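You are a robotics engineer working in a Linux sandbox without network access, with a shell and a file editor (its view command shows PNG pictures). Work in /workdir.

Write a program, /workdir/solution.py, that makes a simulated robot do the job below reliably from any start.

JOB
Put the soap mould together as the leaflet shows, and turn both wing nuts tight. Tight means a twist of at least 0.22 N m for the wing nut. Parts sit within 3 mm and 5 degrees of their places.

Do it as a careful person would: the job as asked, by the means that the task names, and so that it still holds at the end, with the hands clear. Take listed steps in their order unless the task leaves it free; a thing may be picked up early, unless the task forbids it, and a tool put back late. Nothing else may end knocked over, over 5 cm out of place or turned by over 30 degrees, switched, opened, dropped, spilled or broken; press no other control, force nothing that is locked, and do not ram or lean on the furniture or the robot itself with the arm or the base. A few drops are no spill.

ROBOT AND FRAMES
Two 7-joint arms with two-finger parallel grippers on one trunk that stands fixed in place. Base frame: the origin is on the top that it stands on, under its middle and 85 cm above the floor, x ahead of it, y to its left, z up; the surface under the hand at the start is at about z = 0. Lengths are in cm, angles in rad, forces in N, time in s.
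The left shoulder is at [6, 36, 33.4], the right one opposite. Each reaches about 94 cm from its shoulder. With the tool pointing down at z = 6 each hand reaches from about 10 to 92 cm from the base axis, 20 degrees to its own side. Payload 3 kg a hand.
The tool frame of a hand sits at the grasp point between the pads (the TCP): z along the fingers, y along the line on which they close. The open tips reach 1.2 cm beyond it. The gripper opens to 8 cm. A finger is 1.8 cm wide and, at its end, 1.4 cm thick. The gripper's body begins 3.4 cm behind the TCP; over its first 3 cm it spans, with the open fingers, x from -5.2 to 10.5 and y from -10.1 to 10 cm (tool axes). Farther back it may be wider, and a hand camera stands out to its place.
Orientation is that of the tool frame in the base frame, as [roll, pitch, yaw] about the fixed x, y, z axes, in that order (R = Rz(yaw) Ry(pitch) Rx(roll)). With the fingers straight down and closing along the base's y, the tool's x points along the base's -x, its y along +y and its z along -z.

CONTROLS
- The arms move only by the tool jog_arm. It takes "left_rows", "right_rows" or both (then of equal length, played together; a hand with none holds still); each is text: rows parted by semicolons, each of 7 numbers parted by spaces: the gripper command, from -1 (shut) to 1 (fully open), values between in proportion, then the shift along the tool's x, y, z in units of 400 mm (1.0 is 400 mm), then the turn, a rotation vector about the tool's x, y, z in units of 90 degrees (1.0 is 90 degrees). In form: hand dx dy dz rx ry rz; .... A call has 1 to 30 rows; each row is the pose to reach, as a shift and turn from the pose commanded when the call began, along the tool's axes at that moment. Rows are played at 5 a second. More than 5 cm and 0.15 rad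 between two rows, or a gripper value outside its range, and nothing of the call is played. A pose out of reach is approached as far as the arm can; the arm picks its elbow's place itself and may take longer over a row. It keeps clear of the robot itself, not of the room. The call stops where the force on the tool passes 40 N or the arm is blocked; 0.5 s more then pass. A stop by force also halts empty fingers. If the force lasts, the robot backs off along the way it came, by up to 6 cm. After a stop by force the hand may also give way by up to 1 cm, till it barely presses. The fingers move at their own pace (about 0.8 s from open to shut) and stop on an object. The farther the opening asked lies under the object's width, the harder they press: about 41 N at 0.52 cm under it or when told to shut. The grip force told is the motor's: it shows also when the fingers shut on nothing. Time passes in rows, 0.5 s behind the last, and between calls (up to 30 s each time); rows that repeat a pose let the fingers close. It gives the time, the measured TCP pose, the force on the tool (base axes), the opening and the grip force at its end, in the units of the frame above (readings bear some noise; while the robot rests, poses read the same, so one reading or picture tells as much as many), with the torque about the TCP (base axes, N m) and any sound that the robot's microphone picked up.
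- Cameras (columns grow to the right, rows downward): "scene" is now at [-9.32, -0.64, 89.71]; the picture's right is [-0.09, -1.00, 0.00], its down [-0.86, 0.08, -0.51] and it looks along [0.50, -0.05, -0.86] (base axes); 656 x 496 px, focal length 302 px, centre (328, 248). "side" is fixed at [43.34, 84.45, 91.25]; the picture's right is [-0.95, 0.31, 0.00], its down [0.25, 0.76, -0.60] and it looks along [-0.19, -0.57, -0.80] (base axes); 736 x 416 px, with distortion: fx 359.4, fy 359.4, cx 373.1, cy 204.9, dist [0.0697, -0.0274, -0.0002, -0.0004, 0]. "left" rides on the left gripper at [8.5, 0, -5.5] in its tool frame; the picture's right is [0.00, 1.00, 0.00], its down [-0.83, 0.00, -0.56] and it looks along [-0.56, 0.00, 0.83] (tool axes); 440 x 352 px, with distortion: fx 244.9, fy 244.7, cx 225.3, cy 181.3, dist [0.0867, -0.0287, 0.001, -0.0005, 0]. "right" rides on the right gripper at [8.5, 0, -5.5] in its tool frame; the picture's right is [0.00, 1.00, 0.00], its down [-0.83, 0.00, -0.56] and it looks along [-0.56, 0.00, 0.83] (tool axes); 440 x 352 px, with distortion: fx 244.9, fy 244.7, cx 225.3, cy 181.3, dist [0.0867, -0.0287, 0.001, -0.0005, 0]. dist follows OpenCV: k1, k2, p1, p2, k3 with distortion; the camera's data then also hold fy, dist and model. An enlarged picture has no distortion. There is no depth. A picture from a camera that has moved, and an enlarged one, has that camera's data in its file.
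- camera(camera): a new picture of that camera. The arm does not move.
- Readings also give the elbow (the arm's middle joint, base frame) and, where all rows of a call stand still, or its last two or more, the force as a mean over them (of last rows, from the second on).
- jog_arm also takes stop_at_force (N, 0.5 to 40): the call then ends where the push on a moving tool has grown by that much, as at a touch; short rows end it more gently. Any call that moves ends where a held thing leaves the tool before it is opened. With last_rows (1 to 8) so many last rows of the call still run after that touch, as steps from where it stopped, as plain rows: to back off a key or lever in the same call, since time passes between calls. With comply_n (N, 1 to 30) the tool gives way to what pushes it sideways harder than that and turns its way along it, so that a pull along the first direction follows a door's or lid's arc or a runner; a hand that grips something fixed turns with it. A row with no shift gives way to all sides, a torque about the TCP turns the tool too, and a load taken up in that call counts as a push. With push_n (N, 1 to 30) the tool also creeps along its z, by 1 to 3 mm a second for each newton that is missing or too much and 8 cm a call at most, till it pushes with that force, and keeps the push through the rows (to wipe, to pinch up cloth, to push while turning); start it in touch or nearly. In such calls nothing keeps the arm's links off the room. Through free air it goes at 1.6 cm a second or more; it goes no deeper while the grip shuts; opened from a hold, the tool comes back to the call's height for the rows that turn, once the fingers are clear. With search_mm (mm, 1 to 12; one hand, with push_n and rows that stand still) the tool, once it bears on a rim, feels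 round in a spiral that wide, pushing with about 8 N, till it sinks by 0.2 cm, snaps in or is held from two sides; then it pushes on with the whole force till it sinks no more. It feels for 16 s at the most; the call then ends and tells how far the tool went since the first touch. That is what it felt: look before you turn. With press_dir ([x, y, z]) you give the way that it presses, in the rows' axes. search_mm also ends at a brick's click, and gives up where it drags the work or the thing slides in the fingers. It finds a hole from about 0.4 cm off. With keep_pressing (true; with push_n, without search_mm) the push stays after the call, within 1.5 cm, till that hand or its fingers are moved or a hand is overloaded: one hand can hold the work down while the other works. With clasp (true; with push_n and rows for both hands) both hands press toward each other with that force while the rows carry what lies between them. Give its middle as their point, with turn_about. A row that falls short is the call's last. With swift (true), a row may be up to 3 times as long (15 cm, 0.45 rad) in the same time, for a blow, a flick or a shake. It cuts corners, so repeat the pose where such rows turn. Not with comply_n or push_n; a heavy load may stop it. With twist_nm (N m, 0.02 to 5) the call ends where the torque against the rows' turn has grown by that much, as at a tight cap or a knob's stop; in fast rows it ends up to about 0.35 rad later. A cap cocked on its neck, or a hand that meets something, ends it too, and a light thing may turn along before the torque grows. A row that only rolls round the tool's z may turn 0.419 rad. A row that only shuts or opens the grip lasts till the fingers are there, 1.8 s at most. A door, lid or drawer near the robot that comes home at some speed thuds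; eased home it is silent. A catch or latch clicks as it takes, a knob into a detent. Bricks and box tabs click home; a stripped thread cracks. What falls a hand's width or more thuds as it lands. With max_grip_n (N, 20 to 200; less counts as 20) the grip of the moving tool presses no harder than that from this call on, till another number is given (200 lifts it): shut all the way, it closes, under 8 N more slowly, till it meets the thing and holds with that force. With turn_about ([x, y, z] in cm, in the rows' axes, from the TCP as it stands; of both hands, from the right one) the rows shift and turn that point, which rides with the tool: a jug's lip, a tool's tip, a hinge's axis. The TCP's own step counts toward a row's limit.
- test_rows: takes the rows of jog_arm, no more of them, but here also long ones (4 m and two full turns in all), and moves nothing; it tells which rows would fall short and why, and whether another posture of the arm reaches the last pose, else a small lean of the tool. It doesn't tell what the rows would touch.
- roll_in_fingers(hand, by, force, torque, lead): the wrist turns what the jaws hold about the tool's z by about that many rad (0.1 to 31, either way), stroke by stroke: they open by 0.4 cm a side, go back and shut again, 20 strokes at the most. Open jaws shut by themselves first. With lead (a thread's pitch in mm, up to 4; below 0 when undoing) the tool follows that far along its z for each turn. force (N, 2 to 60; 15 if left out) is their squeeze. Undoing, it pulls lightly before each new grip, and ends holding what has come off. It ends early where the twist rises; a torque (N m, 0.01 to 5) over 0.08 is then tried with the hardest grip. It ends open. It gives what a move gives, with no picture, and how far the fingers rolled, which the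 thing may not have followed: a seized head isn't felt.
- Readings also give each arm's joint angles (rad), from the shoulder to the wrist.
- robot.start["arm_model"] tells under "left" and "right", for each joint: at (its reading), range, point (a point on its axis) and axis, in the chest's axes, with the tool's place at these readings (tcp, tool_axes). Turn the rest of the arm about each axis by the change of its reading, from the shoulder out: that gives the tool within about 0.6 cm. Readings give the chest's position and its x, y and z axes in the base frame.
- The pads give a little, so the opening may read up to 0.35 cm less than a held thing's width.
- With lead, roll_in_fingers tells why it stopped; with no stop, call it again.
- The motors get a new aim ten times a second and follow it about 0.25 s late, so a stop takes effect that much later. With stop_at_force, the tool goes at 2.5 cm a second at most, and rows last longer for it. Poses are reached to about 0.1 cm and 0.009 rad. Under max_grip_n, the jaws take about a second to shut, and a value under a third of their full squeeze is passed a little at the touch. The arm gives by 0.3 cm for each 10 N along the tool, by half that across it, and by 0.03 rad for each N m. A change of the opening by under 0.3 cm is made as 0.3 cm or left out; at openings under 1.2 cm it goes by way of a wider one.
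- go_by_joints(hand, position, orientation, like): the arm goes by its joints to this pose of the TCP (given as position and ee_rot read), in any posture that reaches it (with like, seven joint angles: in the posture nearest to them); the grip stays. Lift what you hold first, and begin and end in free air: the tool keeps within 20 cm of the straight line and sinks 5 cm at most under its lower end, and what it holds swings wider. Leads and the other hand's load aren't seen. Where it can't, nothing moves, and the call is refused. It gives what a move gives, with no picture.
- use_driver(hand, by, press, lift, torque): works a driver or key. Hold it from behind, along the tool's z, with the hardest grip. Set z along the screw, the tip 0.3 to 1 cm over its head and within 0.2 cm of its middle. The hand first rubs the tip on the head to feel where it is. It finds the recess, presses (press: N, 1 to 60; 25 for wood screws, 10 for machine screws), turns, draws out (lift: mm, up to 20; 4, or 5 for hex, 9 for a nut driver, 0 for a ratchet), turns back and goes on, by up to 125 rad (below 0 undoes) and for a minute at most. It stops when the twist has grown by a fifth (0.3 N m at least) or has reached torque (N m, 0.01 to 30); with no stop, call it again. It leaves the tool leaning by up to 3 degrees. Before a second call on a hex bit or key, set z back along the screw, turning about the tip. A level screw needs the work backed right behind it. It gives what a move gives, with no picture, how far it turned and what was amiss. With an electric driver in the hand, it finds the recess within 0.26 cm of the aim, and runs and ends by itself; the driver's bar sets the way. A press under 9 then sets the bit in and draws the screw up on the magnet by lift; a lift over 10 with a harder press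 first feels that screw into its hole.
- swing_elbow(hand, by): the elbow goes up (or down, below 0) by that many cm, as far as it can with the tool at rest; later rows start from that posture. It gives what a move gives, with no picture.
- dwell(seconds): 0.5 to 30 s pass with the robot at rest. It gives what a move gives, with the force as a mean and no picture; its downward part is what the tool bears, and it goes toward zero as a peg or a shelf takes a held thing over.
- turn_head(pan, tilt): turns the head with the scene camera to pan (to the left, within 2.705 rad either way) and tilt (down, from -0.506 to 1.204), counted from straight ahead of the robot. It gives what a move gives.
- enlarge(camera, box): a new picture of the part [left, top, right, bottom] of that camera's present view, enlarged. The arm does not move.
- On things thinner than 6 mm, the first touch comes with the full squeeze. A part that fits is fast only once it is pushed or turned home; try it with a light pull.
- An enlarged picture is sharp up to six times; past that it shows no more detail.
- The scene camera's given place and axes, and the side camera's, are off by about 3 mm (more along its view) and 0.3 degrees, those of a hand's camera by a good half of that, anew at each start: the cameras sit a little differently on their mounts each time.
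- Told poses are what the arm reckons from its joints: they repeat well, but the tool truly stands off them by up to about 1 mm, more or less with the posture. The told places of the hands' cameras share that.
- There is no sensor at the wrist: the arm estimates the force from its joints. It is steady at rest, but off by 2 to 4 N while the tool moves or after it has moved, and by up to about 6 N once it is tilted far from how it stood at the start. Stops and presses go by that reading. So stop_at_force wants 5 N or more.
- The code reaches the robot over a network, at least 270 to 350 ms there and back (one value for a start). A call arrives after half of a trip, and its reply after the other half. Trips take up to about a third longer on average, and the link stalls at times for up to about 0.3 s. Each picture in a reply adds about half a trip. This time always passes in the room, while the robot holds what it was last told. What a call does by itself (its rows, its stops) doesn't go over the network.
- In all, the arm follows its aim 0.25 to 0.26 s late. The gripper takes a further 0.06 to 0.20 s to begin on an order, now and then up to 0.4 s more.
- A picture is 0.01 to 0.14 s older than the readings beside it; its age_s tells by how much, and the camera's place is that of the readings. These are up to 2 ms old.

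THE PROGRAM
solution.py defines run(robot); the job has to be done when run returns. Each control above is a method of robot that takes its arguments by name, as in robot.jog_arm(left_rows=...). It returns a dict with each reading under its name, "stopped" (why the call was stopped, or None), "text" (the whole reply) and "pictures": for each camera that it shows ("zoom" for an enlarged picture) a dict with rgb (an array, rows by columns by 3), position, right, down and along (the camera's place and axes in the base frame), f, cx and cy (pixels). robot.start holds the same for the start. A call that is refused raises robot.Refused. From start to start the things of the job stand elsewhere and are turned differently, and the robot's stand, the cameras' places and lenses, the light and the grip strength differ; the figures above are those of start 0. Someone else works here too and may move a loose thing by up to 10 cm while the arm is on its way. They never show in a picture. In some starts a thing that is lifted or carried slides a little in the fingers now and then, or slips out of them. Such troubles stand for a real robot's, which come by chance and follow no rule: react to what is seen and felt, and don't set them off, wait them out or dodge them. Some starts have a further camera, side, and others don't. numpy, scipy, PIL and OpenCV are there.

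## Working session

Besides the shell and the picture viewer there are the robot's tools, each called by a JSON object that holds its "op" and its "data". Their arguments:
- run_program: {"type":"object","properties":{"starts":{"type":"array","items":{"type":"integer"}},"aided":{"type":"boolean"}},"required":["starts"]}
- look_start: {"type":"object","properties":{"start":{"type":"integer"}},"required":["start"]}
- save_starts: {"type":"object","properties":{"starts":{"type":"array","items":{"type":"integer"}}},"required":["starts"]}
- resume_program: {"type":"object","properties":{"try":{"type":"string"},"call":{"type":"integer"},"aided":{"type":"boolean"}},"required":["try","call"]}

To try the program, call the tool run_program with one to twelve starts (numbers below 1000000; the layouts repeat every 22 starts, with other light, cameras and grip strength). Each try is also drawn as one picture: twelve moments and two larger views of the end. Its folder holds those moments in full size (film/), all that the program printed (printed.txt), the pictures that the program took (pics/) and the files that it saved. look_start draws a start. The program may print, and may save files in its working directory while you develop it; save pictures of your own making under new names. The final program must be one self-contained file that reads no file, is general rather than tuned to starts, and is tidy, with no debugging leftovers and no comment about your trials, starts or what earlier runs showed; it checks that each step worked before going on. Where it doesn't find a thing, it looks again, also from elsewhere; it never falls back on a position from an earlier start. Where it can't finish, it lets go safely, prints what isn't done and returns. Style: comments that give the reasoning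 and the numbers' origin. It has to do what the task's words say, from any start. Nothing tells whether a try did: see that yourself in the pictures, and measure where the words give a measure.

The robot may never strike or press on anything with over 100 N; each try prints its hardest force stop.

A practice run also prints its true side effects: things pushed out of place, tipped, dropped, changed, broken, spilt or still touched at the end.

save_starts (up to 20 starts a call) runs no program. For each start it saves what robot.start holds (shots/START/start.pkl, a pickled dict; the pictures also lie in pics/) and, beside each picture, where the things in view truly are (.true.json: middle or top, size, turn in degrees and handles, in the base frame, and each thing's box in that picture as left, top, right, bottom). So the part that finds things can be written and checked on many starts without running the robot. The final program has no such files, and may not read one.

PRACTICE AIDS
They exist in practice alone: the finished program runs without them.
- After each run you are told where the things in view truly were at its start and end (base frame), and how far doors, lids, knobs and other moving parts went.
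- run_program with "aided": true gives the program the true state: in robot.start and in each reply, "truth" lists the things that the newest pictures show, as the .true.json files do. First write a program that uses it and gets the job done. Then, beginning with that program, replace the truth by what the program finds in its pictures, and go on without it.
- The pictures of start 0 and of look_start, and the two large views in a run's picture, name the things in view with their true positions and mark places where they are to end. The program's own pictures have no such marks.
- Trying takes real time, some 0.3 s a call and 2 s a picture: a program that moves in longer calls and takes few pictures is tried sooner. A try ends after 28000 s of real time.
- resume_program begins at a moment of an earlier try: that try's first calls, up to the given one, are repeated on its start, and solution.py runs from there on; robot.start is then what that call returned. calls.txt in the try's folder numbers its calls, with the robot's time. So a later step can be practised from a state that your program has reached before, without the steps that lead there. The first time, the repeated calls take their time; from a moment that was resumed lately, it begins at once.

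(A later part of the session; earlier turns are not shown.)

```bash
cd /workdir; cat dev/src/60_plans*
```

```text
# ----------------------------------------------------------------------------
# Choosing how to take a part
# ----------------------------------------------------------------------------

# tool: the tool's pose in the part's frame. firm: whether the hold stands the push into a seat.
# under: the side of the part that has to be on the floor as the fingers close, if that matters.
# sure: whether the part stays as it lies when they close, or may turn between them.
Grasp = collections.namedtuple("Grasp", "tool width cost firm under sure", defaults=(0, 0, True, 0 * Z, True))
Plan = collections.namedtuple("Plan", "arm part grasp target cost")
# Costs are in no unit: about 1 for each thing that is a little tight or awkward.
STOPOVER = 2  # the cost of setting a part down and taking it up again
AWKWARD = 9  # a way into the seat that costs more is weighed against a stopover
STEEPEST = 1.8  # a hand leans by 60 degrees at the most


def opening_for(width):
    """4 mm to spare on each side. Under 1.2 cm the jaws would go by way of a wider opening."""
    return max(width + 0.8, 1.25)


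@functools.cache
def grasps(kind):
    """The ways to hold a kind of part."""
    shape, found = SHAPES[kind], []
    (length, thickness, height), all_round = shape.high - shape.low, range(-180, 180, 10)

    def add(point, closing, straight, width, tilts, cost=0.0, pads=((0, 0),), firm=True, under=0 * Z):
        """Fingers along `straight`, or tilted about the line of closing. `point` lies at one of
        `pads`, which are places on the pad: along the tool's x and z."""
        for tilt, side, (aside, ahead) in itertools.product(tilts, (1, -1), pads):
            tool = tool_pose(point, side * closing, carry(turn(closing, tilt * DEG), straight))
            found.append(Grasp(tool @ shift(-aside, 0, -ahead), width, cost + abs(aside) + ahead ** 2, firm, under))

    if kind == "wing nut":
        # The wings' tips give a hold that leaves the hole free, however the nut lies.
        add((0, 0, 1.8), X, -Z, 4.1, all_round,
            pads=list(itertools.product((0, -0.35, 0.35, -0.7, 0.7), (0.15, 0.45, 0.7))))
        # Once it has rolled, the lower tip is 4 mm over the floor. Only level fingers get down to
        # that, and they catch it with the lowest corner of a pad.
        for roll, way in itertools.product((NUT_ROLL, -NUT_ROLL), (1, -1)):
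            level, down = carry(turn(Z, roll), [X, way * Y])
            add(1.87 * Z + 0.4 * down, level, down, 4.05, range(-50, 51, 10), 1,
                [(0, 0.9), (0.45, 0.95), (-0.45, 0.95), (0.66, 0.96), (-0.66, 0.96)], firm=False, under=down)
        # Upside down it stands on its wings' tips, which only the very ends of the pads get down to.
        add((0, 0, 1.8), X, Z, 4.1, range(-50, 51, 10), 1,
            [(0, 1.1), (0.45, 1.1), (-0.45, 1.1), (0.75, 1.1), (-0.75, 1.1)], firm=False)
        # To move it only: across the hub, or with one finger under the hub and one between the wings.
        add((0, 0, 0.6), Y, -Z, 1.6, all_round, 1, [(0, 0.7), (0, 0.95)], firm=False)
        add((0, 0, 0.73), Z, Y, 1.46, all_round, 1, [(0, ahead) for ahead in (0.5, 0.8, 1.05, 1.25, 1.45)], firm=False)
    elif kind == "clamp block":
        for level, (closing, width) in itertools.product((1.1, 2.7, 4.5), ((Y, 2.6), (X, 3.6))):
            add((0, 0, level), closing, -Z, width, all_round, pads=((0, 0), (0, 0.6), (0, 1.1)))
        add((0.65, 0, 4.9), X, -Z, 4.9, all_round, 0.3, pads=((0, 0), (0, 0.4)))
    else:
        # The pads lie between the notches: on a whole tooth, and in the mould within a cell
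        # or, half off the board's end, outside the sides.
        places = (2.1, 6.4) if kind in ("side", "long divider") else (2.7, 3.3, 7.55)
        for place, way in itertools.product(places, (1, -1)):
            cost = 0.15 * place + (place > 7)
            for depth in (0.35, 0.05):
                add((way * place, 0, height - depth), Y, -Z, thickness, range(-45, 46, 15), cost + 0.35 - depth)
            add((way * place, 0, 0.35), Y, Z, thickness, range(-45, 46, 15), cost)
            for face in (1, -1):
                # A flat board is taken by its edges, with the tips short of what it lies on.
                add((way * place, face * (thickness / 2 - 1.3), height / 2), Z, face * Y, height, [0], cost,
                    [(0, ahead) for ahead in (0, 0.3, 0.85) if ahead < thickness - 0.3])
        if kind in ("end", "cross divider"):
            # Their tops are plain: only an end in the camera's view tells if they slide in the fingers.
            ends = [(length / 2, 0, height), (-length / 2, 0, height)]
            for k, grasp in enumerate(found):
                local = carry(inv(grasp.tool @ CAMERA), ends)
                found[k] = grasp._replace(cost=grasp.cost + 3 * (np.abs(local[:, 1] / local[:, 2]).min() > 0.6))
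    hands = np.array([grasp.tool @ hand_boxes(opening_for(grasp.width)) for grasp in found])
    return [grasp for grasp, room in zip(found, clearance(hands, shape.boxes)) if room > 0.1]


def nips(part, where):
    """Holds on whatever of a block or a nut the fingers get round, for where its grasps have no room."""
    points = carry(where, np.r_[part.shape.points, part.shape.spots])
    foot, found = np.r_[carry(where, part.shape.middle)[:2], points[:, 2].min()], []
    for heading, tilt in itertools.product(np.arange(24) * 15 * DEG, np.arange(-20, 51, 10) * DEG):
        # The lowest edge of the tips is beside the part's middle, and just off the floor or over a rack's bar.
        places = list(itertools.product(np.arange(-2, 2.1, 0.5), [0], (0.1, 0.7, 1.6)))
        tools = np.array([from_above(point, heading, tilt) for point in foot + carry(turn(Z, heading), places)])
        tools = tools @ shift(0.9 * np.sign(tilt), 0, -1.2)
        x, y, z = ((points - tools[:, None, :3, 3]) @ tools[0, :3, :3]).transpose(2, 0, 1)
        # How far each point lies inside the outline of the pads, at the end of their way down and on it.
        depths = [np.minimum(0.9 - np.abs(x - height * tools[0, 2, 0]), 1.2 - z + height * tools[0, 2, 2])
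                  for height in (0, 0.7, 1.4)]
        (low, high), (inner_low, inner_high) = (
            (np.where(inside, y, 9).min(1), np.where(inside, y, -9).max(1))
            for inside in (np.max(depths, 0) > -0.15, depths[0] > 0.15))
        # A part that widens toward the pads' rim would be squeezed out.
        flare, bite = np.maximum(high - inner_high, inner_low - low), depths[0].max(1)
        for k in np.flatnonzero((flare < 0.25) & (bite > 0.35) & (high - low < 7)):
            found.append(Grasp(inv(where) @ tools[k] @ shift(y=(low[k] + high[k]) / 2), round(high[k] - low[k], 1),
                               8 * flare[k] + 3 * (0.9 - bite[k]), firm=False, sure=False))
    return found


def crowding(obstacles, tools, widths):
    """What it costs to come down to these tool poses with open fingers; inf where the hand would touch."""
    opened = {width: hand_boxes(opening_for(width)) for width in set(widths)}
    hands = np.array(tools)[:, None] @ np.array([opened[width] for width in widths])
    fingers, body = np.full((2, len(hands)), 2.0)
    for height in (0, 1.5, 3, 5):
        free = (fingers > 0.04) & (body > 0.3)
        for room, boxes in ((fingers, hands[free, :6]), (body, hands[free, 6:])):
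            room[free] = np.minimum(room[free], clearance(lifted(boxes, height), obstacles, 2))
    cost = 3 * np.maximum(0, 0.5 - fingers) + np.maximum(0, 1.5 - body)
    return np.where((fingers > 0.04) & (body > 0.3), cost, np.inf)


def slant(tool, where):
    """How far a tool in a part's frame is from pointing down, in units of 35 degrees: the tilt of its camera."""
    return np.arccos(np.clip(-(where[..., 2, :3] * tool[..., :3, 2]).sum(-1), -1, 1)) / (35 * DEG)


def suits(grasp, where):
    """Whether a part at some pose lies as a grasp needs it to, within 14 degrees."""
    return -where[2, :3] @ grasp.under >= 0.97 * grasp.under @ grasp.under


def ways_to_hold(bench, part, where, nipping=False):
    """The grasps or nips for which there is room with a part at some pose, the cheapest first, with their costs."""
    choice = nips(part, where) if nipping else grasps(part.kind)
    choice = [grasp for grasp in choice if suits(grasp, where) and slant(grasp.tool, where) < 2]
    if not choice:
        return []
    costs = crowding(bench.boxes((part,)), [where @ grasp.tool for grasp in choice], [grasp.width for grasp in choice])
    costs += [grasp.cost + 0.5 * slant(grasp.tool, where) for grasp in choice]
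    return [(costs[k], choice[k]) for k in costs.argsort() if costs[k] < np.inf]


def cheapest(plans):
    return min(filter(None, plans), key=lambda plan: plan.cost, default=None)


def plan_move(arms, part, targets, steepest, nipping=False):
    """The easiest way for one arm to take a part to one of `targets`, pairs of cost and pose; or None."""
    bench, ways = arms[0].bench, ways_to_hold(arms[0].bench, part, part.pose, nipping)
    if not ways or not targets:
        return None
    obstacles, reaches = bench.boxes((part,)), {}
    tools, poses = np.array([grasp.tool for _, grasp in ways]), np.array([where for _, where in targets])
    slants = slant(tools[:, None], poses)
    # The loose holds on a nut will do to set it on the floor, but not on its stud.
    allowed = (slants < steepest) & np.logical_or.outer([grasp.firm for _, grasp in ways], poses[:, 2, 3] < BASE_TOP)
    costs = np.where(allowed, slants, np.inf) + np.add.outer([way[0] for way in ways], [each[0] for each in targets])
    pairs = np.transpose(np.unravel_index(costs.argsort(axis=None)[:np.isfinite(costs).sum()], costs.shape))
    best, tried = Plan(None, part, None, None, np.inf), 0
    for first in range(0, len(pairs), 300):
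        way, target = pairs[first:first + 300].T
        if costs[way[0], target[0]] > best.cost or tried > 500:
            break
        batch = costs[way, target] + crowding(obstacles, poses[target] @ tools[way], [ways[k][1].width for k in way])
        for k, arm in itertools.product(batch.argsort()[:40], arms):
            grasp, where = ways[way[k]][1], poses[target[k]]
            cost = batch[k] + 0.5 * (arm is not arms[0])  # changing arms takes two long moves
            if cost + 0.3 < best.cost:
                if (arm, way[k]) not in reaches:
                    reaches[arm, way[k]] = arm.approach(part.pose @ grasp.tool)
                joints, strain = reaches[arm, way[k]]
                if cost + strain < best.cost:
                    tried += 1
                    cost += strain + arm.approach(where @ grasp.tool, joints)[1]
                    best = cheapest([best, Plan(arm, part, grasp, where, cost)])
    return best if best.arm else None


def seat_poses(bench, kind, seat):
    """The poses of a part that count as being in its seat."""
    count = {"clamp block": 1, "wing nut": 12}.get(kind, 2)
    return [(0, bench.frame @ seat @ turn(Z, 2 * np.pi * k / count)) for k in range(count)]


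def free_spots(bench, part):
    """Places where a block or a nut has a level floor to itself: between the robot and the base, and in the racks."""
    spots = carry(bench.frame, list(itertools.product((-23, -20, -13, -10, -3.5), range(-27, 25, 6), [0])))
    spots[:, 2] = bench.floor(spots)
    pad = box(*[(-0.45 * part.shape.size, 0.45 * part.shape.size)] * 2, (0.3, 5))
    return [spot for spot in spots if clearance(pose(spot) @ pad[None], bench.boxes((part,))) > 0.1
            and (bench.floor(carry(pose(spot) @ pad, CUBE.corners)) == spot[2]).all()]


@functools.cache
def ways_to_lie(kind):
    """Poses in which to let go of a block or a nut on the floor, what they cost, and which of them each settles in."""
    if kind == "clamp block":
        ways = [(turn(axis, 90 * DEG), 0, 0) for axis in (0 * X, X, -X, -Y)]
    else:
        # Let go up to 30 degrees off upright, a nut rocks onto its foot: it topples only from 43 on.
        ways = [(turn(X, lean * 10 * DEG) @ turn(Z, roll), (lean / 1.8) ** 2, -lean)
                for roll in (0, NUT_ROLL, -NUT_ROLL) for lean in range(-3, 4)]
        # From up to 116 degrees it falls back onto its side. At 123 it rests on its hub's rim and its wings' tips.
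        ways += [(turn(axis, lean * DEG) @ turn(Z, roll), cost, step) for axis in (X, -X) for lean, roll, cost, step in
                 ((90, NUT_ROLL, 0, 0), (90, -NUT_ROLL, 0, 0), (90, 0, 1, -1), (105, 0, 2, -2),
                  (123, 0, 1, 0), (140, 0, 3, -1))]
    poses, costs, steps = map(np.array, zip(*ways))
    poses = poses @ pose(-SHAPES[kind].middle)
    poses[:, 2, 3] -= [carry(where, SHAPES[kind].corners)[:, 2].min() for where in poses]
    return poses, costs, np.arange(len(ways)) + steps


def bearings(tools):
    """The heading, in twelfths of a turn, and the tilt, in tens of degrees, of tools that close level."""
    return (np.round(np.arctan2(-tools[:, 0, 1], tools[:, 1, 1]) / (30 * DEG)).astype(int) % 12,
            np.round(np.arctan2(tools[:, 2, 0], -tools[:, 2, 2]) / (10 * DEG)).astype(int))


@functools.cache
def rough_reach(arm, point, heading, tilt):
    return arm.approach(from_above(point, heading * 30 * DEG, tilt * 10 * DEG))[1]


def stopovers(arms, part, seat):
    """Poses in which to set a block or a nut down, each with the cost of the best way on into the seat.

    The costs are worked out backward from the seat, for hand poses rounded to a lattice.
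    """
    bench, held = arms[0].bench, grasps(part.kind)
    obstacles, spots = bench.boxes((part,)), free_spots(bench, part)
    tools, widths, efforts, firm, *_ = map(np.array, zip(*held))
    lies, lie_costs, settles = ways_to_lie(part.kind)

    def holds(poses, obstacles):
        """Which grasps have room at which of these poses, the tools there, and the costs."""
        placed, slants = poses[:, None] @ tools, slant(tools, poses[:, None])
        which, grasp = np.nonzero((np.abs(placed[..., 2, 1]) < 0.1) & (slants < STEEPEST))
        free = crowding(obstacles, placed[which, grasp], widths[grasp]) < np.inf
        which, grasp = which[free], grasp[free]
        return which, grasp, placed[which, grasp], slants[which, grasp] + efforts[grasp] / 2

    # For each arm and grasp: the cost of finishing with the part in that hand.
    finish = np.full((len(arms), len(held)), np.inf)
    _, grasp, placed, costs = holds(np.array([where for _, where in seat_poses(bench, part.kind, seat)]), obstacles)
    for row, arm in zip(finish, arms):
        point = tuple(placed[:, :3, 3].mean(0).round())
        np.minimum.at(row, grasp, costs + [rough_reach(arm, point, *bearing) for bearing in zip(*bearings(placed))])
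    finish[:, ~firm] = np.inf

    # For each arm, spot, yaw of the part and hold on the floor: the cost of having the hand there.
    lie, grasp, placed, costs = holds(lies, box((-40, 40), (-40, 40), (-9, 0))[None])
    headings, tilts = bearings(placed)
    stances, stance = np.unique(np.c_[tilts, np.ceil(4 * placed[:, 2, 3]) / 4], axis=0, return_inverse=True)
    lattice = list(itertools.product(spots, range(12), stances))
    crowded = crowding(obstacles, [from_above(spot + height * Z, heading * 30 * DEG, tilt * 10 * DEG)
                                   for spot, heading, (tilt, height) in lattice], [2] * len(lattice))
    table = np.array([[cost + rough_reach(arm, tuple(spot + 2 * Z), heading, tilt) if cost < np.inf else cost
                       for cost, (spot, heading, (tilt, _)) in zip(crowded, lattice)] for arm in arms])
    hand = table.reshape(len(arms), len(spots), 12, -1)[:, :, (np.arange(12)[:, None] + headings) % 12, stance] + costs
    unsuited = np.where([suits(held[k], lies[m]) for k, m in zip(grasp, lie)], 0, np.inf)

    # A part that topples in a rack is hard to get at again.
    in_rack = clearance(np.array([pose(spot) @ CUBE.boxes for spot in spots]), bench.frame @ PITS) < 0
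    for _ in range(3):  # to stand it up, to lay it where that can be done, and to tip it if it is upside down
        onward = np.full((len(lies), 12, len(spots)), np.inf)
        np.minimum.at(onward, lie, (hand + unsuited + finish[:, None, None, grasp]).min(0).T)
        onward = onward[settles].T + lie_costs + STOPOVER + 2 * in_rack[:, None, None]
        np.minimum.at(finish.T, grasp, (hand + onward[:, :, lie]).min((1, 2)).T)
    return [(onward[k, yaw, m], pose(spots[k]) @ turn(Z, yaw * 30 * DEG) @ lies[m])
            for k, yaw, m in np.argwhere(onward < np.inf)]


def plan_fit(arms, part, seat):
    """Straight into the seat. With a board the hand leans by under 35 degrees, so its camera sees the way in."""
    return plan_move(arms, part, seat_poses(arms[0].bench, part.kind, seat), 1 if part.is_board else STEEPEST)


def settled(part, where):
    """The pose in which a block or a nut comes to rest when it is let go on the floor."""
    lies, _, settles = ways_to_lie(part.kind)
    lie = (lies[:, 2, :3] @ where[2, :3]).argmax()
    ground = where @ inv(lies[lie])
    return pose(ground[:3, 3]) @ turn(Z, yaw_of(ground)) @ lies[settles[lie]]


def at_rest(bench, part, where):
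    """A measured pose, set right if the part lies on the floor: the pictures are up to 3 mm and 5 degrees off."""
    for ideal in [where] if part.is_board else [settled(part, where), where]:
        laid = bench.laid(part.shape, ideal)
        if np.less(gap(laid, where), (0.35, 6 * DEG)).all():
            return laid
    return where


def with_carry(part, targets):
    """Adds the cost of the way to each target: a part is better not carried far."""
    return [(cost + 0.03 * np.linalg.norm(where[:3, 3] - part.middle), where) for cost, where in targets]


def plan_detour(arms, part, seat):
    """To a place from which a block or a nut goes on better, and not to one where it has been. Or None."""
    targets, unwanted = stopovers(arms, part, seat), part.visited + [part.pose]
    for _ in range(8):
        targets = [(cost, where) for cost, where in targets
                   if all(np.greater(gap(where, each), (3, 0.4)).any() for each in unwanted)]
        plan = plan_move(arms, part, with_carry(part, targets), STEEPEST)
        if plan is None:
            return None
        # The lattice is rough: make sure of the move after this one.
        promised = next(cost for cost, where in targets if np.array_equal(where, plan.target))
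        now, part.pose = part.pose, settled(part, plan.target)
        onward = plan_move(arms, part, seat_poses(arms[0].bench, part.kind, seat)
                           + [target for target in targets if target[0] < promised - STOPOVER], STEEPEST)
        part.pose = now
        if onward and onward.cost < promised + 3:
            return plan
        unwanted = [plan.target]
    return None


def plan_rescue(arms, part, seat):
    """To nip a block or a nut anyhow, and set it down in the open with the same side up. Or None."""
    lie = settled(part, part.pose)
    targets = [(cost, arms[0].bench.laid(part.shape, where @ inv(lie) @ part.pose))
               for cost, where in stopovers(arms, part, seat) if where[2, :3] @ lie[2, :3] > 0.999]
    return plan_move(arms, part, with_carry(part, targets), STEEPEST, nipping=True)


def handiness(arms, part, where):
    """From 0 to 1: how well hands get at a part that is left on the floor at some pose."""
    bench, poses = arms[0].bench, [where]
    if part.kind == "wing nut" and abs(where[2, 2]) < 0.7:  # on its side, it may roll either way
        level = tool_pose(carry(where, part.shape.middle), Z, where[:3, 2] * (1, 1, 0))
        poses = [level @ turn(Z, roll) @ pose(-part.shape.middle) for roll in (NUT_ROLL, -NUT_ROLL)]
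    counts = []
    for where in (bench.laid(part.shape, each) for each in poses):
        tools = np.reshape([where @ grasp.tool for _, grasp in ways_to_hold(bench, part, where)], (-1, 4, 4))
        stances = {(tuple(tool[:3, 3].round()), *bearing) for tool, *bearing in zip(tools, *bearings(tools))}
        ways = {stance[1:] for stance in stances if any(rough_reach(arm, *stance) < 4 for arm in arms)}
        counts.append(min(len(ways), 4))
    return np.sqrt(counts).mean() / 2


def ways_to_catch(arms, part):
    """Plans, as yet without a target, to get the fingers' tips onto a part, or astride a nut's hub."""
    spots = carry(part.pose, part.shape.spots)
    aside = np.linalg.norm((spots - part.middle)[:, :2], axis=1)
    # Fingers flat on a part hold it no better than the board does; a wedged hub, 2 cm across its corners, is safer.
    holds = [(np.r_[part.middle[:2], spots[aside < aside.min() + 1, 2].max()], 0, 5)]
    holds += [(carry(part.pose, 0.6 * Z), 2, 0)] if part.kind == "wing nut" else []
    # The raised wing of a lying nut gives way by 6 mm.
    obstacles, plans = np.concatenate([arms[0].bench.boxes((part,)), lifted(part.boxes, -0.6)]), []
    for point, width, effort in holds:
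        # The lower edge of the tips is 3 mm over the point. Astride, they close across the hub to within 33 degrees.
        tools = np.array([from_above(point + 0.3 * Z, heading * 30 * DEG, tilt * 10 * DEG) @ shift(tilt / 5, 0, -1.2)
                          for heading in range(12) for tilt in range(-4, 5)])
        tools = tools[np.abs(tools[:, :3, 1] @ part.pose[:3, 2]) < 0.55] if width else tools
        costs = crowding(obstacles, tools, [width] * len(tools)) + effort + np.abs(bearings(tools)[1]) / 2
        found = [Plan(arm, part, Grasp(inv(part.pose) @ tool, width), None, cost + arm.approach(tool)[1])
                 for tool, cost in zip(tools, costs) if cost < np.inf for arm in arms]
        plans += sorted((plan for plan in found if plan.cost < np.inf), key=lambda plan: plan.cost)[:16]
    return plans


def plan_drag(arms, part):
    """For a part that no grasp gets at: how to catch it, and where to draw it, out into the open. Or None."""
    bench, corners, starts, plans = arms[0].bench, carry(part.pose, part.shape.corners), ways_to_catch(arms, part), []
    if not starts:
        return None
    obstacles, bottom = bench.boxes((part,)), corners[:, 2].min()
    tools = np.array([part.pose @ start.grasp.tool for start in starts])
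    stances = list(zip(*bearings(tools)))

    def room(move):
        """How far the moved part is from the things that rise above what it lies on."""
        rising = obstacles[:, 2, 3] + np.abs(obstacles[:, 2, :3]).sum(1) > bottom + move[2] + 0.3
        return clearance(pose(move) @ part.boxes, obstacles[rising], 1.5)

    for length, bearing in itertools.product((3, 6, 10), np.arange(12) * 30 * DEG):
        move = carry(turn(Z, bearing), length * X)
        if min(room(share * move) for share in spread(length, 0.7)) < min(room(0 * move), 0.2) - 0.05:
            continue
        crowded = np.max([crowding(obstacles, pose(share * move) @ tools, [start.grasp.width for start in starts])
                          for share in (*spread(length, 2.5), 1)], 0)
        move[2] = min(0, bench.floor(corners + move).min() - bottom)
        target, end = pose(move) @ part.pose, tuple((part.middle + move + Z).round())
        plan = cheapest(start._replace(target=target, cost=start.cost + more + rough_reach(start.arm, end, *stance))
                        for start, stance, more in zip(starts, stances, crowded) if more < np.inf)
        if plan and plan.cost < np.inf:
            # Best is where it can be taken; next best, on toward the open ground beside the racks.
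            to_go = min(np.linalg.norm(carry(bench.frame, (-15, y, 0)) - part.middle - move) for y in (-19, 19))
            been = sum(gap(target, each)[0] < 2 for each in part.visited)
            plans.append(plan._replace(cost=plan.cost + 0.1 * length + 0.3 * to_go + 3 * been
                                       - 2 * room(move) - 12 * handiness(arms, part, target)))
    return cheapest(plans)


def meetings(giver, given, taken):
    """Poses in the air for a part that two hands hold by these grasps, each wrist on its own side."""
    wrists = np.array([carry(grasp.tool, -20 * Z) for grasp in (given, taken)])
    middle = (given.tool[:3, 3] + taken.tool[:3, 3]) / 2
    leftward = unit(wrists[0] - wrists[1]) * np.sign(giver.chain.shoulder[1])
    upward = np.cross(np.cross(leftward, wrists.mean(0) - middle + (0.1, 0.2, 0.3)), leftward)
    return [shift(x, 0, z) @ turn(Z, yaw * DEG) @ turn(Y, lean * DEG) @ inv(tool_pose(middle, leftward, upward))
            for lean, (x, z), yaw in itertools.product((0, -30), ((33, 26), (38, 36)), (0, 25, -25))]


def plan_handover(arms, part, seat):
    """Two plans for a board or a block: one arm holds it out, the other takes it on into the seat. Or None."""
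    bench = arms[0].bench

    def within_reach(arm, where):
        ways = ((cost + arm.approach(where @ grasp.tool)[1], grasp) for cost, grasp in ways_to_hold(bench, part, where))
        return [Plan(arm, part, grasp, where, cost)
                for cost, grasp in itertools.islice((way for way in ways if way[0] < np.inf), 30)]

    pairs = [pair for giver, taker in (arms, arms[::-1]) for pair in itertools.product(
        within_reach(giver, part.pose),
        [plan for _, where in seat_poses(bench, part.kind, seat) for plan in within_reach(taker, where)])]
    for give, receive in sorted(pairs, key=lambda pair: pair[0].cost + pair[1].cost):
        # Each hand comes or goes along its fingers, and the robot keeps 2 cm between them.
        hands = [plan.grasp.tool @ np.array([shift(z=-back) for back in (0, 3, 6)])[:, None]
                 @ hand_boxes(opening_for(plan.grasp.width) + 1) for plan in (give, receive)]
        if min(clearance(hands[0], hands[1][0]).min(), clearance(hands[1], hands[0][0]).min()) < 2.2:
            continue
        for meeting in meetings(give.arm, give.grasp, receive.grasp):
            arms_there, strain = [], 0
            for plan, hand in zip((give, receive), hands):
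                tool = meeting @ plan.grasp.tool
                joints, cost = plan.arm.posture(tool, None, tool @ shift(z=-6))
                strain += cost + 9 * (clearance(meeting @ hand, bench.boxes((part,))).min() < 2)
                if strain > 2:
                    break
                arms_there.append(np.concatenate([plan.arm.chain.limbs(joints)[0], meeting @ hand[0]]))
            else:
                if clearance(*arms_there) > 2.2:
                    return give._replace(target=meeting), receive
    return None
```

```bash
cd /workdir; cat dev/src/70_hands*
```

```text
# ----------------------------------------------------------------------------
# Taking and placing
# ----------------------------------------------------------------------------

class Lost(Setback):
    """A part is not where it was thought to be."""

    def __init__(self, part, how):
        super().__init__(f"the {part.kind} {how}")
        self.part = part


def steer(arm, goal, **options):
    """Straight to a tool pose. Going on from the commanded pose takes out what the arm lags by."""
    return arm.line(goal @ inv(arm.pose) @ arm.aim, **options)


def lower(arm, goal, force):
    """Down to a tool pose and 3 mm on, as the arm gives that much. Returns how far over it the tool stops."""
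    steer(arm, lifted(goal, -0.3), stride=0.4, stop_at_force=force)
    return arm.pose[2, 3] - goal[2, 3]


def work_in(arm, goal):
    """The same for a fit, which has only 0.6 mm of play: where the part bears on a rim, it feels round for its way."""
    short, before = lower(arm, goal, 8), np.inf
    while 0.25 < short < before - 0.15:
        arm.play([arm.aim] * 2, push_n=10, search_mm=3, press_dir=(-arm.aim[2, :3]).tolist())
        short, before = arm.pose[2, 3] - goal[2, 3], short
    return short


def check_grip(arm):
    """The jaws stay apart by the part's width, less the give of the pads, while they hold it."""
    part = arm.held
    part.pose = arm.pose @ arm.hold
    if not max(arm.grasp.sure * arm.grasp.width - 0.45, 0.15) < arm.width < arm.grasp.width + 0.3:
        arm.held = None
        # The first place to look for it is on whatever lies under the hand.
        falls = np.array([lifted(part.pose, -depth) for depth in np.arange(0, 60, 0.5)])
        part.pose = falls[(clearance(falls[:, None] @ part.shape.boxes, arm.bench.boxes((part,))) < 0).argmax()]
        raise Lost(part, "is not in the fingers")


def close_on(arm, part, grasp):
    """Shuts the fingers on a part. The pads bring it into their plane and leave it as it is otherwise."""
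    off = step_of(inv(arm.pose) @ part.pose @ grasp.tool) * (1, 0, 1, 0, 1, 0)
    arm.grip(0)
    arm.held, arm.grasp, arm.hold = part, grasp, from_step(off) @ inv(grasp.tool)
    check_grip(arm)


def look_at_hold(arm, picture):
    """Measures how the part lies in the fingers.

    One view can hardly tell a shift along the part from one toward the camera, so a slide counts
    only where it explains the picture clearly better than a firm hold does.
    """
    part = arm.held
    fits = [fit_pose(part.shape, arm.pose @ arm.hold, [picture], (slide, 0.05, slide, 0.003, swing, 0.01),
                     [], reach, arm.pose[:3, :3])
            for slide, swing, reach in ((0.04, 0.01, 0.15), (0.3, 0.08, 0.3), (0.6, 0.2, 0.8))]
    where, support = fits[np.argmax([support - 0.04 * k for k, (_, support) in enumerate(fits)])]
    if support < 0.35:
        raise Setback(f"the {part.kind} does not lie in the fingers as it should")
    arm.hold, part.pose = inv(arm.pose) @ where, where


def reach_for(plan, opening):
    """Brings the hand over a part and looks where exactly that is."""
    arm, part = plan.arm, plan.part
    arm.other.park()
    arm.grip(opening)
    arm.hover(part.pose @ plan.grasp.tool, 5)
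    picture = snap(arm, np.r_[carry(part.pose, part.shape.corners), around(part.middle, 3.5)])
    where, support = fit_pose(part.shape, part.pose, [picture], (0.2, 0.2, 0.02, 0.01, 0.01, 0.05),
                              arm.bench.hiders((part,)), 0.35)
    if support < 0.4 or gap(where, part.pose)[1] > 10 * DEG:
        raise Lost(part, "is no longer where it was")
    part.pose = where
    part.visited.append(where)


def touch_down(arm, goal, beyond, force):
    """Down to a tool pose and so far beyond it, the last 6 mm slowly; returns whether the fingers met something."""
    if arm.line(lifted(goal, 2.5), stride=0.5, stop_at_force=8):
        raise Setback(f"the {arm.side} hand is held up on its way down")
    return (steer(arm, lifted(goal, 0.6), stride=0.5, stop_at_force=8)
            or steer(arm, lifted(goal, -beyond), stride=0.1, stop_at_force=force))


def take(plan):
    """Takes the part and lifts it clear."""
    arm, part, grasp = plan.arm, plan.part, plan.grasp
    reach_for(plan, opening_for(grasp.width))
    # A lying nut gets away from fingers that are even 1 mm off the floor, so there they bear on it with some 6 N.
    goal, (beyond, force) = part.pose @ grasp.tool, (0, 8) if grasp.firm else (0.25, 14)
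    if touch_down(arm, goal, beyond, force) and gap(goal, arm.pose)[0] > 0.3:
        raise Lost(part, "was not found by the fingers")
    close_on(arm, part, grasp)
    arm.line(arm.above(arm.aim, 2), stride=1.5)
    check_grip(arm)


def drag(plan):
    """Draws a part along the floor under the fingers' tips, which are shut or have a nut's hub wedged between them."""
    arm, part, width = plan.arm, plan.part, plan.grasp.width
    move = (plan.target - part.pose)[:3, 3]
    level, opening = move * (1, 1, 0), opening_for(width) if width else 0
    reach_for(plan, opening)
    touched = touch_down(arm, part.pose @ plan.grasp.tool, 0.4 if width else 1, 8)
    if width:
        arm.grip(1.35)  # shut any further, the pads would ride up over the hub
    elif not touched:
        raise Lost(part, "was not found by the fingers")
    start, count = arm.pose, round(np.linalg.norm(level) / 0.4)
    arm.play([pose(level * k / count) @ arm.aim for k in range(count + 1)],
             push_n=7, press_dir=(-start[2, :3]).tolist())
    went = (arm.pose - start)[:3, 3]
    arm.grip(opening)
    arm.line(arm.above(arm.aim, 5), stride=2)
    if went[2] < move[2] - 0.7:
        raise Lost(part, "got away from under the fingers")
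    part.pose = pose(went * (1, 1, 0) + move - level) @ part.pose


def hand_over(give, receive):
    """One arm takes the part and holds it out; the other takes it from there."""
    giver, taker, part = give.arm, receive.arm, give.part
    take(give)
    giver.travel(give.target @ give.grasp.tool)
    check_grip(giver)
    look_at_hold(giver, snap(giver))
    taker.grip(opening_for(receive.grasp.width) + 1)
    taker.travel(part.pose @ receive.grasp.tool @ shift(z=-6))
    check_grip(giver)
    in_front = [(CUBE, each) for each in giver.pose @ hand_boxes(giver.width)]
    part.pose, support = fit_pose(part.shape, part.pose, [snap(taker)], (0.15,) * 3 + (0.02,) * 3, in_front, 0.4)
    if support < 0.35 or steer(taker, part.pose @ receive.grasp.tool, stride=0.5, stop_at_force=8):
        taker.line(taker.aim @ shift(z=-6))
        raise Setback(f"the {taker.side} hand does not get at the {part.kind}")
    close_on(taker, part, receive.grasp)
    giver.held = None
    giver.grip(opening_for(give.grasp.width) + 1)
    giver.line(giver.aim @ shift(z=-6))
    giver.park()
    check_grip(taker)


def let_go(arm):
    """Opens the fingers and rises clear of the part."""
    part, arm.held = arm.held, None
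    part.pose = arm.pose @ arm.hold
    arm.grip(opening_for(arm.grasp.width))
    arm.line(arm.above(arm.aim, 5), stride=2)


def bring(arm, target, height):
    """Carries the held part to some height over a pose, and measures its hold there."""
    arm.hover(target @ inv(arm.hold), height)
    check_grip(arm)
    if arm.grasp.sure:
        look_at_hold(arm, snap(arm))


def set_down(arm, target):
    """Puts the held part on the table or the board."""
    bring(arm, target, 3)
    goal = target @ inv(arm.hold)
    arm.line(lifted(goal, 1), stride=0.5)
    lower(arm, goal, 5)
    check_grip(arm)
    arm.line(lifted(arm.aim, 0.15))  # pressed on the floor, a leaning part would be flicked away
    let_go(arm)


def put_back(arm):
    """Returns the held part to where it was taken from or, with no way there, lowers it onto what is under it."""
    part = arm.held
    try:
        arm.hover(part.visited[-1] @ inv(arm.hold), 3)
        work_in(arm, part.visited[-1] @ inv(arm.hold))
    except Setback:
        lower(arm, lifted(arm.pose, -carry(arm.pose @ arm.hold, part.shape.corners)[:, 2].min()), 5)
    let_go(arm)


# How far over its seat each kind first meets the mould.
ENTRY = {"side": BASE_TOP - GROOVE_FLOOR, "long divider": BASE_TOP - GROOVE_FLOOR, "end": MOULD_TOP - BASE_TOP,
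         "cross divider": MOULD_TOP - BASE_TOP, "clamp block": STUD_TOP - BASE_TOP, "wing nut": STUD_TOP - THREAD_TOP}


def see_mould(bench, picture):
    """The mould's frame as a picture has it, which takes out the 1 to 3 mm that arm and camera are off by there."""
    boards = [part for part in bench.seated() if part.is_board]
    shape = assembly(tuple((part.kind, *step_of(part.seat).round(6)) for part in boards))
    # The boards' edges lie only 4 mm apart, so a single fit may take one for its neighbour.
    fits = [fit_pose(shape, bench.frame, [picture], reach * np.array([0.4, 0.4, 0.2, 0.008, 0.008, 0.02]),
                     bench.hiders(boards)[1:], reach) for reach in (0.25, 0.4, 0.6)]
    return max(fits, key=lambda fit: fit[1])[0]


def put_in(arm, target):
    """Puts the held part into its seat, steering by pictures that show both it and the base."""
    part, bench = arm.held, arm.bench
    seat, entry = inv(bench.frame) @ target, ENTRY[part.kind]
    bring(arm, target, entry + 2)
    for _ in range(3):
        arm.line(lifted(target, entry + 1.5) @ inv(arm.hold))
        for height in (0.8, 0.3):
            picture = snap(arm)
            check_grip(arm)
            look_at_hold(arm, picture)
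            goal = see_mould(bench, picture) @ seat @ inv(arm.hold)
            steer(arm, lifted(goal, entry + height))
        short = work_in(arm, goal)
        check_grip(arm)
        if short < 0.35:
            let_go(arm)
            return check_seat(arm, part, target)
        arm.line(lifted(arm.aim, entry + 1 - short), stride=1)
    raise Setback(f"the {part.kind} stops {10 * short:.0f} mm over its seat")


def in_place(part, target):
    """Whether a part is within the job's 3 mm and 5 degrees of its place. A nut may have gone on down its thread."""
    off, angle = part.middle - carry(target, part.shape.middle), gap(part.pose, target)[1]
    if part.kind == "wing nut":
        return np.linalg.norm([*off[:2], max(off[2], 0)]) < 0.3 and angle < 20 * DEG
    return np.linalg.norm(off) < 0.3 and angle < 4.5 * DEG


def check_seat(arm, part, target):
    """Looks whether the part, let go, stands in its seat."""
    bench = arm.bench
    picture = snap(arm, np.r_[carry(target, part.shape.corners), around(part.middle, 6)])
    part.pose = target
    frame = see_mould(bench, picture)
    where, support = fit_pose(part.shape, frame @ inv(bench.frame) @ target, [picture],
                              (0.1, 0.1, 0.1, 0.05, 0.05, 0.05), bench.hiders((part,)), 0.25)
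    part.pose = bench.frame @ inv(frame) @ where
    if support < 0.35 or not in_place(part, target):
        raise Lost(part, "does not stand in its seat")
    part.pose, part.seat = target, inv(bench.frame) @ target


# ----------------------------------------------------------------------------
# Tightening
# ----------------------------------------------------------------------------

# The fingers work as a spanner: 2.2 cm apart and across the wings, they meet them after 43 degrees.
# Squeezed between the pads instead, the wings' tips would cam out before the nut is tight.
SPANNER, CLEAR_OF_WINGS, PLAY = 2.2, 5.4, 43 * DEG
TWIST = 0.7  # N m: the 0.22 asked for, the 0.3 by which the arm's reading may be off, and some to spare


def spin(arm, angle, stride=0.4, **options):
    """Turns the hand about its fingers, clockwise from above. Returns why it stopped, if it did."""
    start, count = arm.aim, int(np.ceil(abs(angle) / stride))
    stopped = arm.play([start @ turn(Z, angle * k / count) for k in (*range(1, count + 1), count)], **options)
    if stopped:
        arm.aim = start @ turn(Z, yaw_of(inv(start) @ arm.pose))
    return stopped


def tighten(arms, nut):
    """Runs a nut down its stud by half turns, and pulls it tight."""
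    bench = arms[0].bench

    def across(where):
        """The hand over the stud, its pads level with the wings all the way down."""
        return from_above((*where[:2, 3], bench.frame[2, 3] + BLOCK_TOP + 2.1), yaw_of(where))

    options = [(arm.approach(tool)[1] + 3 * (arm is not arms[0]), arm, tool)
               for arm in arms for tool in (across(nut.pose), across(nut.pose) @ turn(Z, np.pi))]
    _, arm, tool = min(options, key=lambda option: option[0])
    arm.other.park()
    arm.grip(CLEAR_OF_WINGS)
    arm.hover(tool, 3)
    stud = see_stud(arm, nut)
    # Each stroke ends at the same roll of the wrist, so that the strokes lie mid-way between its stops.
    end = (np.pi + PLAY) / 2
    spin(arm, (arm.roll + yaw_of(tool) - yaw_of(across(nut.pose)) + end) % np.pi - end - arm.roll)
    if steer(arm, pose(across(stud)[:3, 3], arm.pose[:3, :3]), stride=0.5, stop_at_force=8):
        raise Setback("the fingers do not get down beside the wing nut")
    # 6 mm of thread at a pitch of 1 mm are 12 half turns; some strokes are shorter.
    for _ in range(20):
        arm.grip(SPANNER)
        holds = "torque" in str(spin(arm, end - arm.roll, twist_nm=TWIST))
        if holds:
            # Ease off, and feel slowly that it is the nut that holds against the hand.
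            spin(arm, -0.5)
            holds = "torque" in str(spin(arm, 1.1, stride=0.05, twist_nm=TWIST))
        wings = arm.aim @ turn(Z, -PLAY)
        nut.pose = pose(nut.pose[:3, 3]) @ turn(Z, yaw_of(wings))
        spin(arm, -0.5)
        arm.grip(CLEAR_OF_WINGS)
        if holds:
            break
        spin(arm, yaw_of(inv(arm.aim) @ wings) - np.pi * (arm.roll > PLAY))
    else:
        raise Setback("the wing nut does not get tight")
    arm.line(lifted(wings, 3))
    see_stud(arm, nut)
    if nut.pose[2, 3] - bench.frame[2, 3] > BLOCK_TOP + 0.3:
        raise Setback("the wing nut is stuck above its block")
    nut.tight = True


def see_stud(arm, nut):
    """Measures how high a nut is on its stud and how its wings stand. Returns the stud's foot, as the arm has it."""
    bench, picture = arm.bench, snap(arm, around(nut.middle, 8))
    frame = see_mould(bench, picture)
    stud = frame @ shift(*nut.seat[:2, 3])
    fits = [fit_pose(nut.shape, stud @ shift(z=height) @ turn(Z, yaw_of(nut.pose) + off * DEG), [picture],
                     (0.03, 0.03, 0.2, 0.01, 0.01, 0.2), bench.hiders((nut,)), 0.3)
            for height in (BLOCK_TOP, THREAD_TOP) for off in (0, -15, 15)]
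    where, support = max(fits, key=lambda fit: fit[1])
    if support < 0.35:
        raise Lost(nut, "is not to be seen on its stud")
    nut.pose = bench.frame @ inv(frame) @ where
    return stud
```

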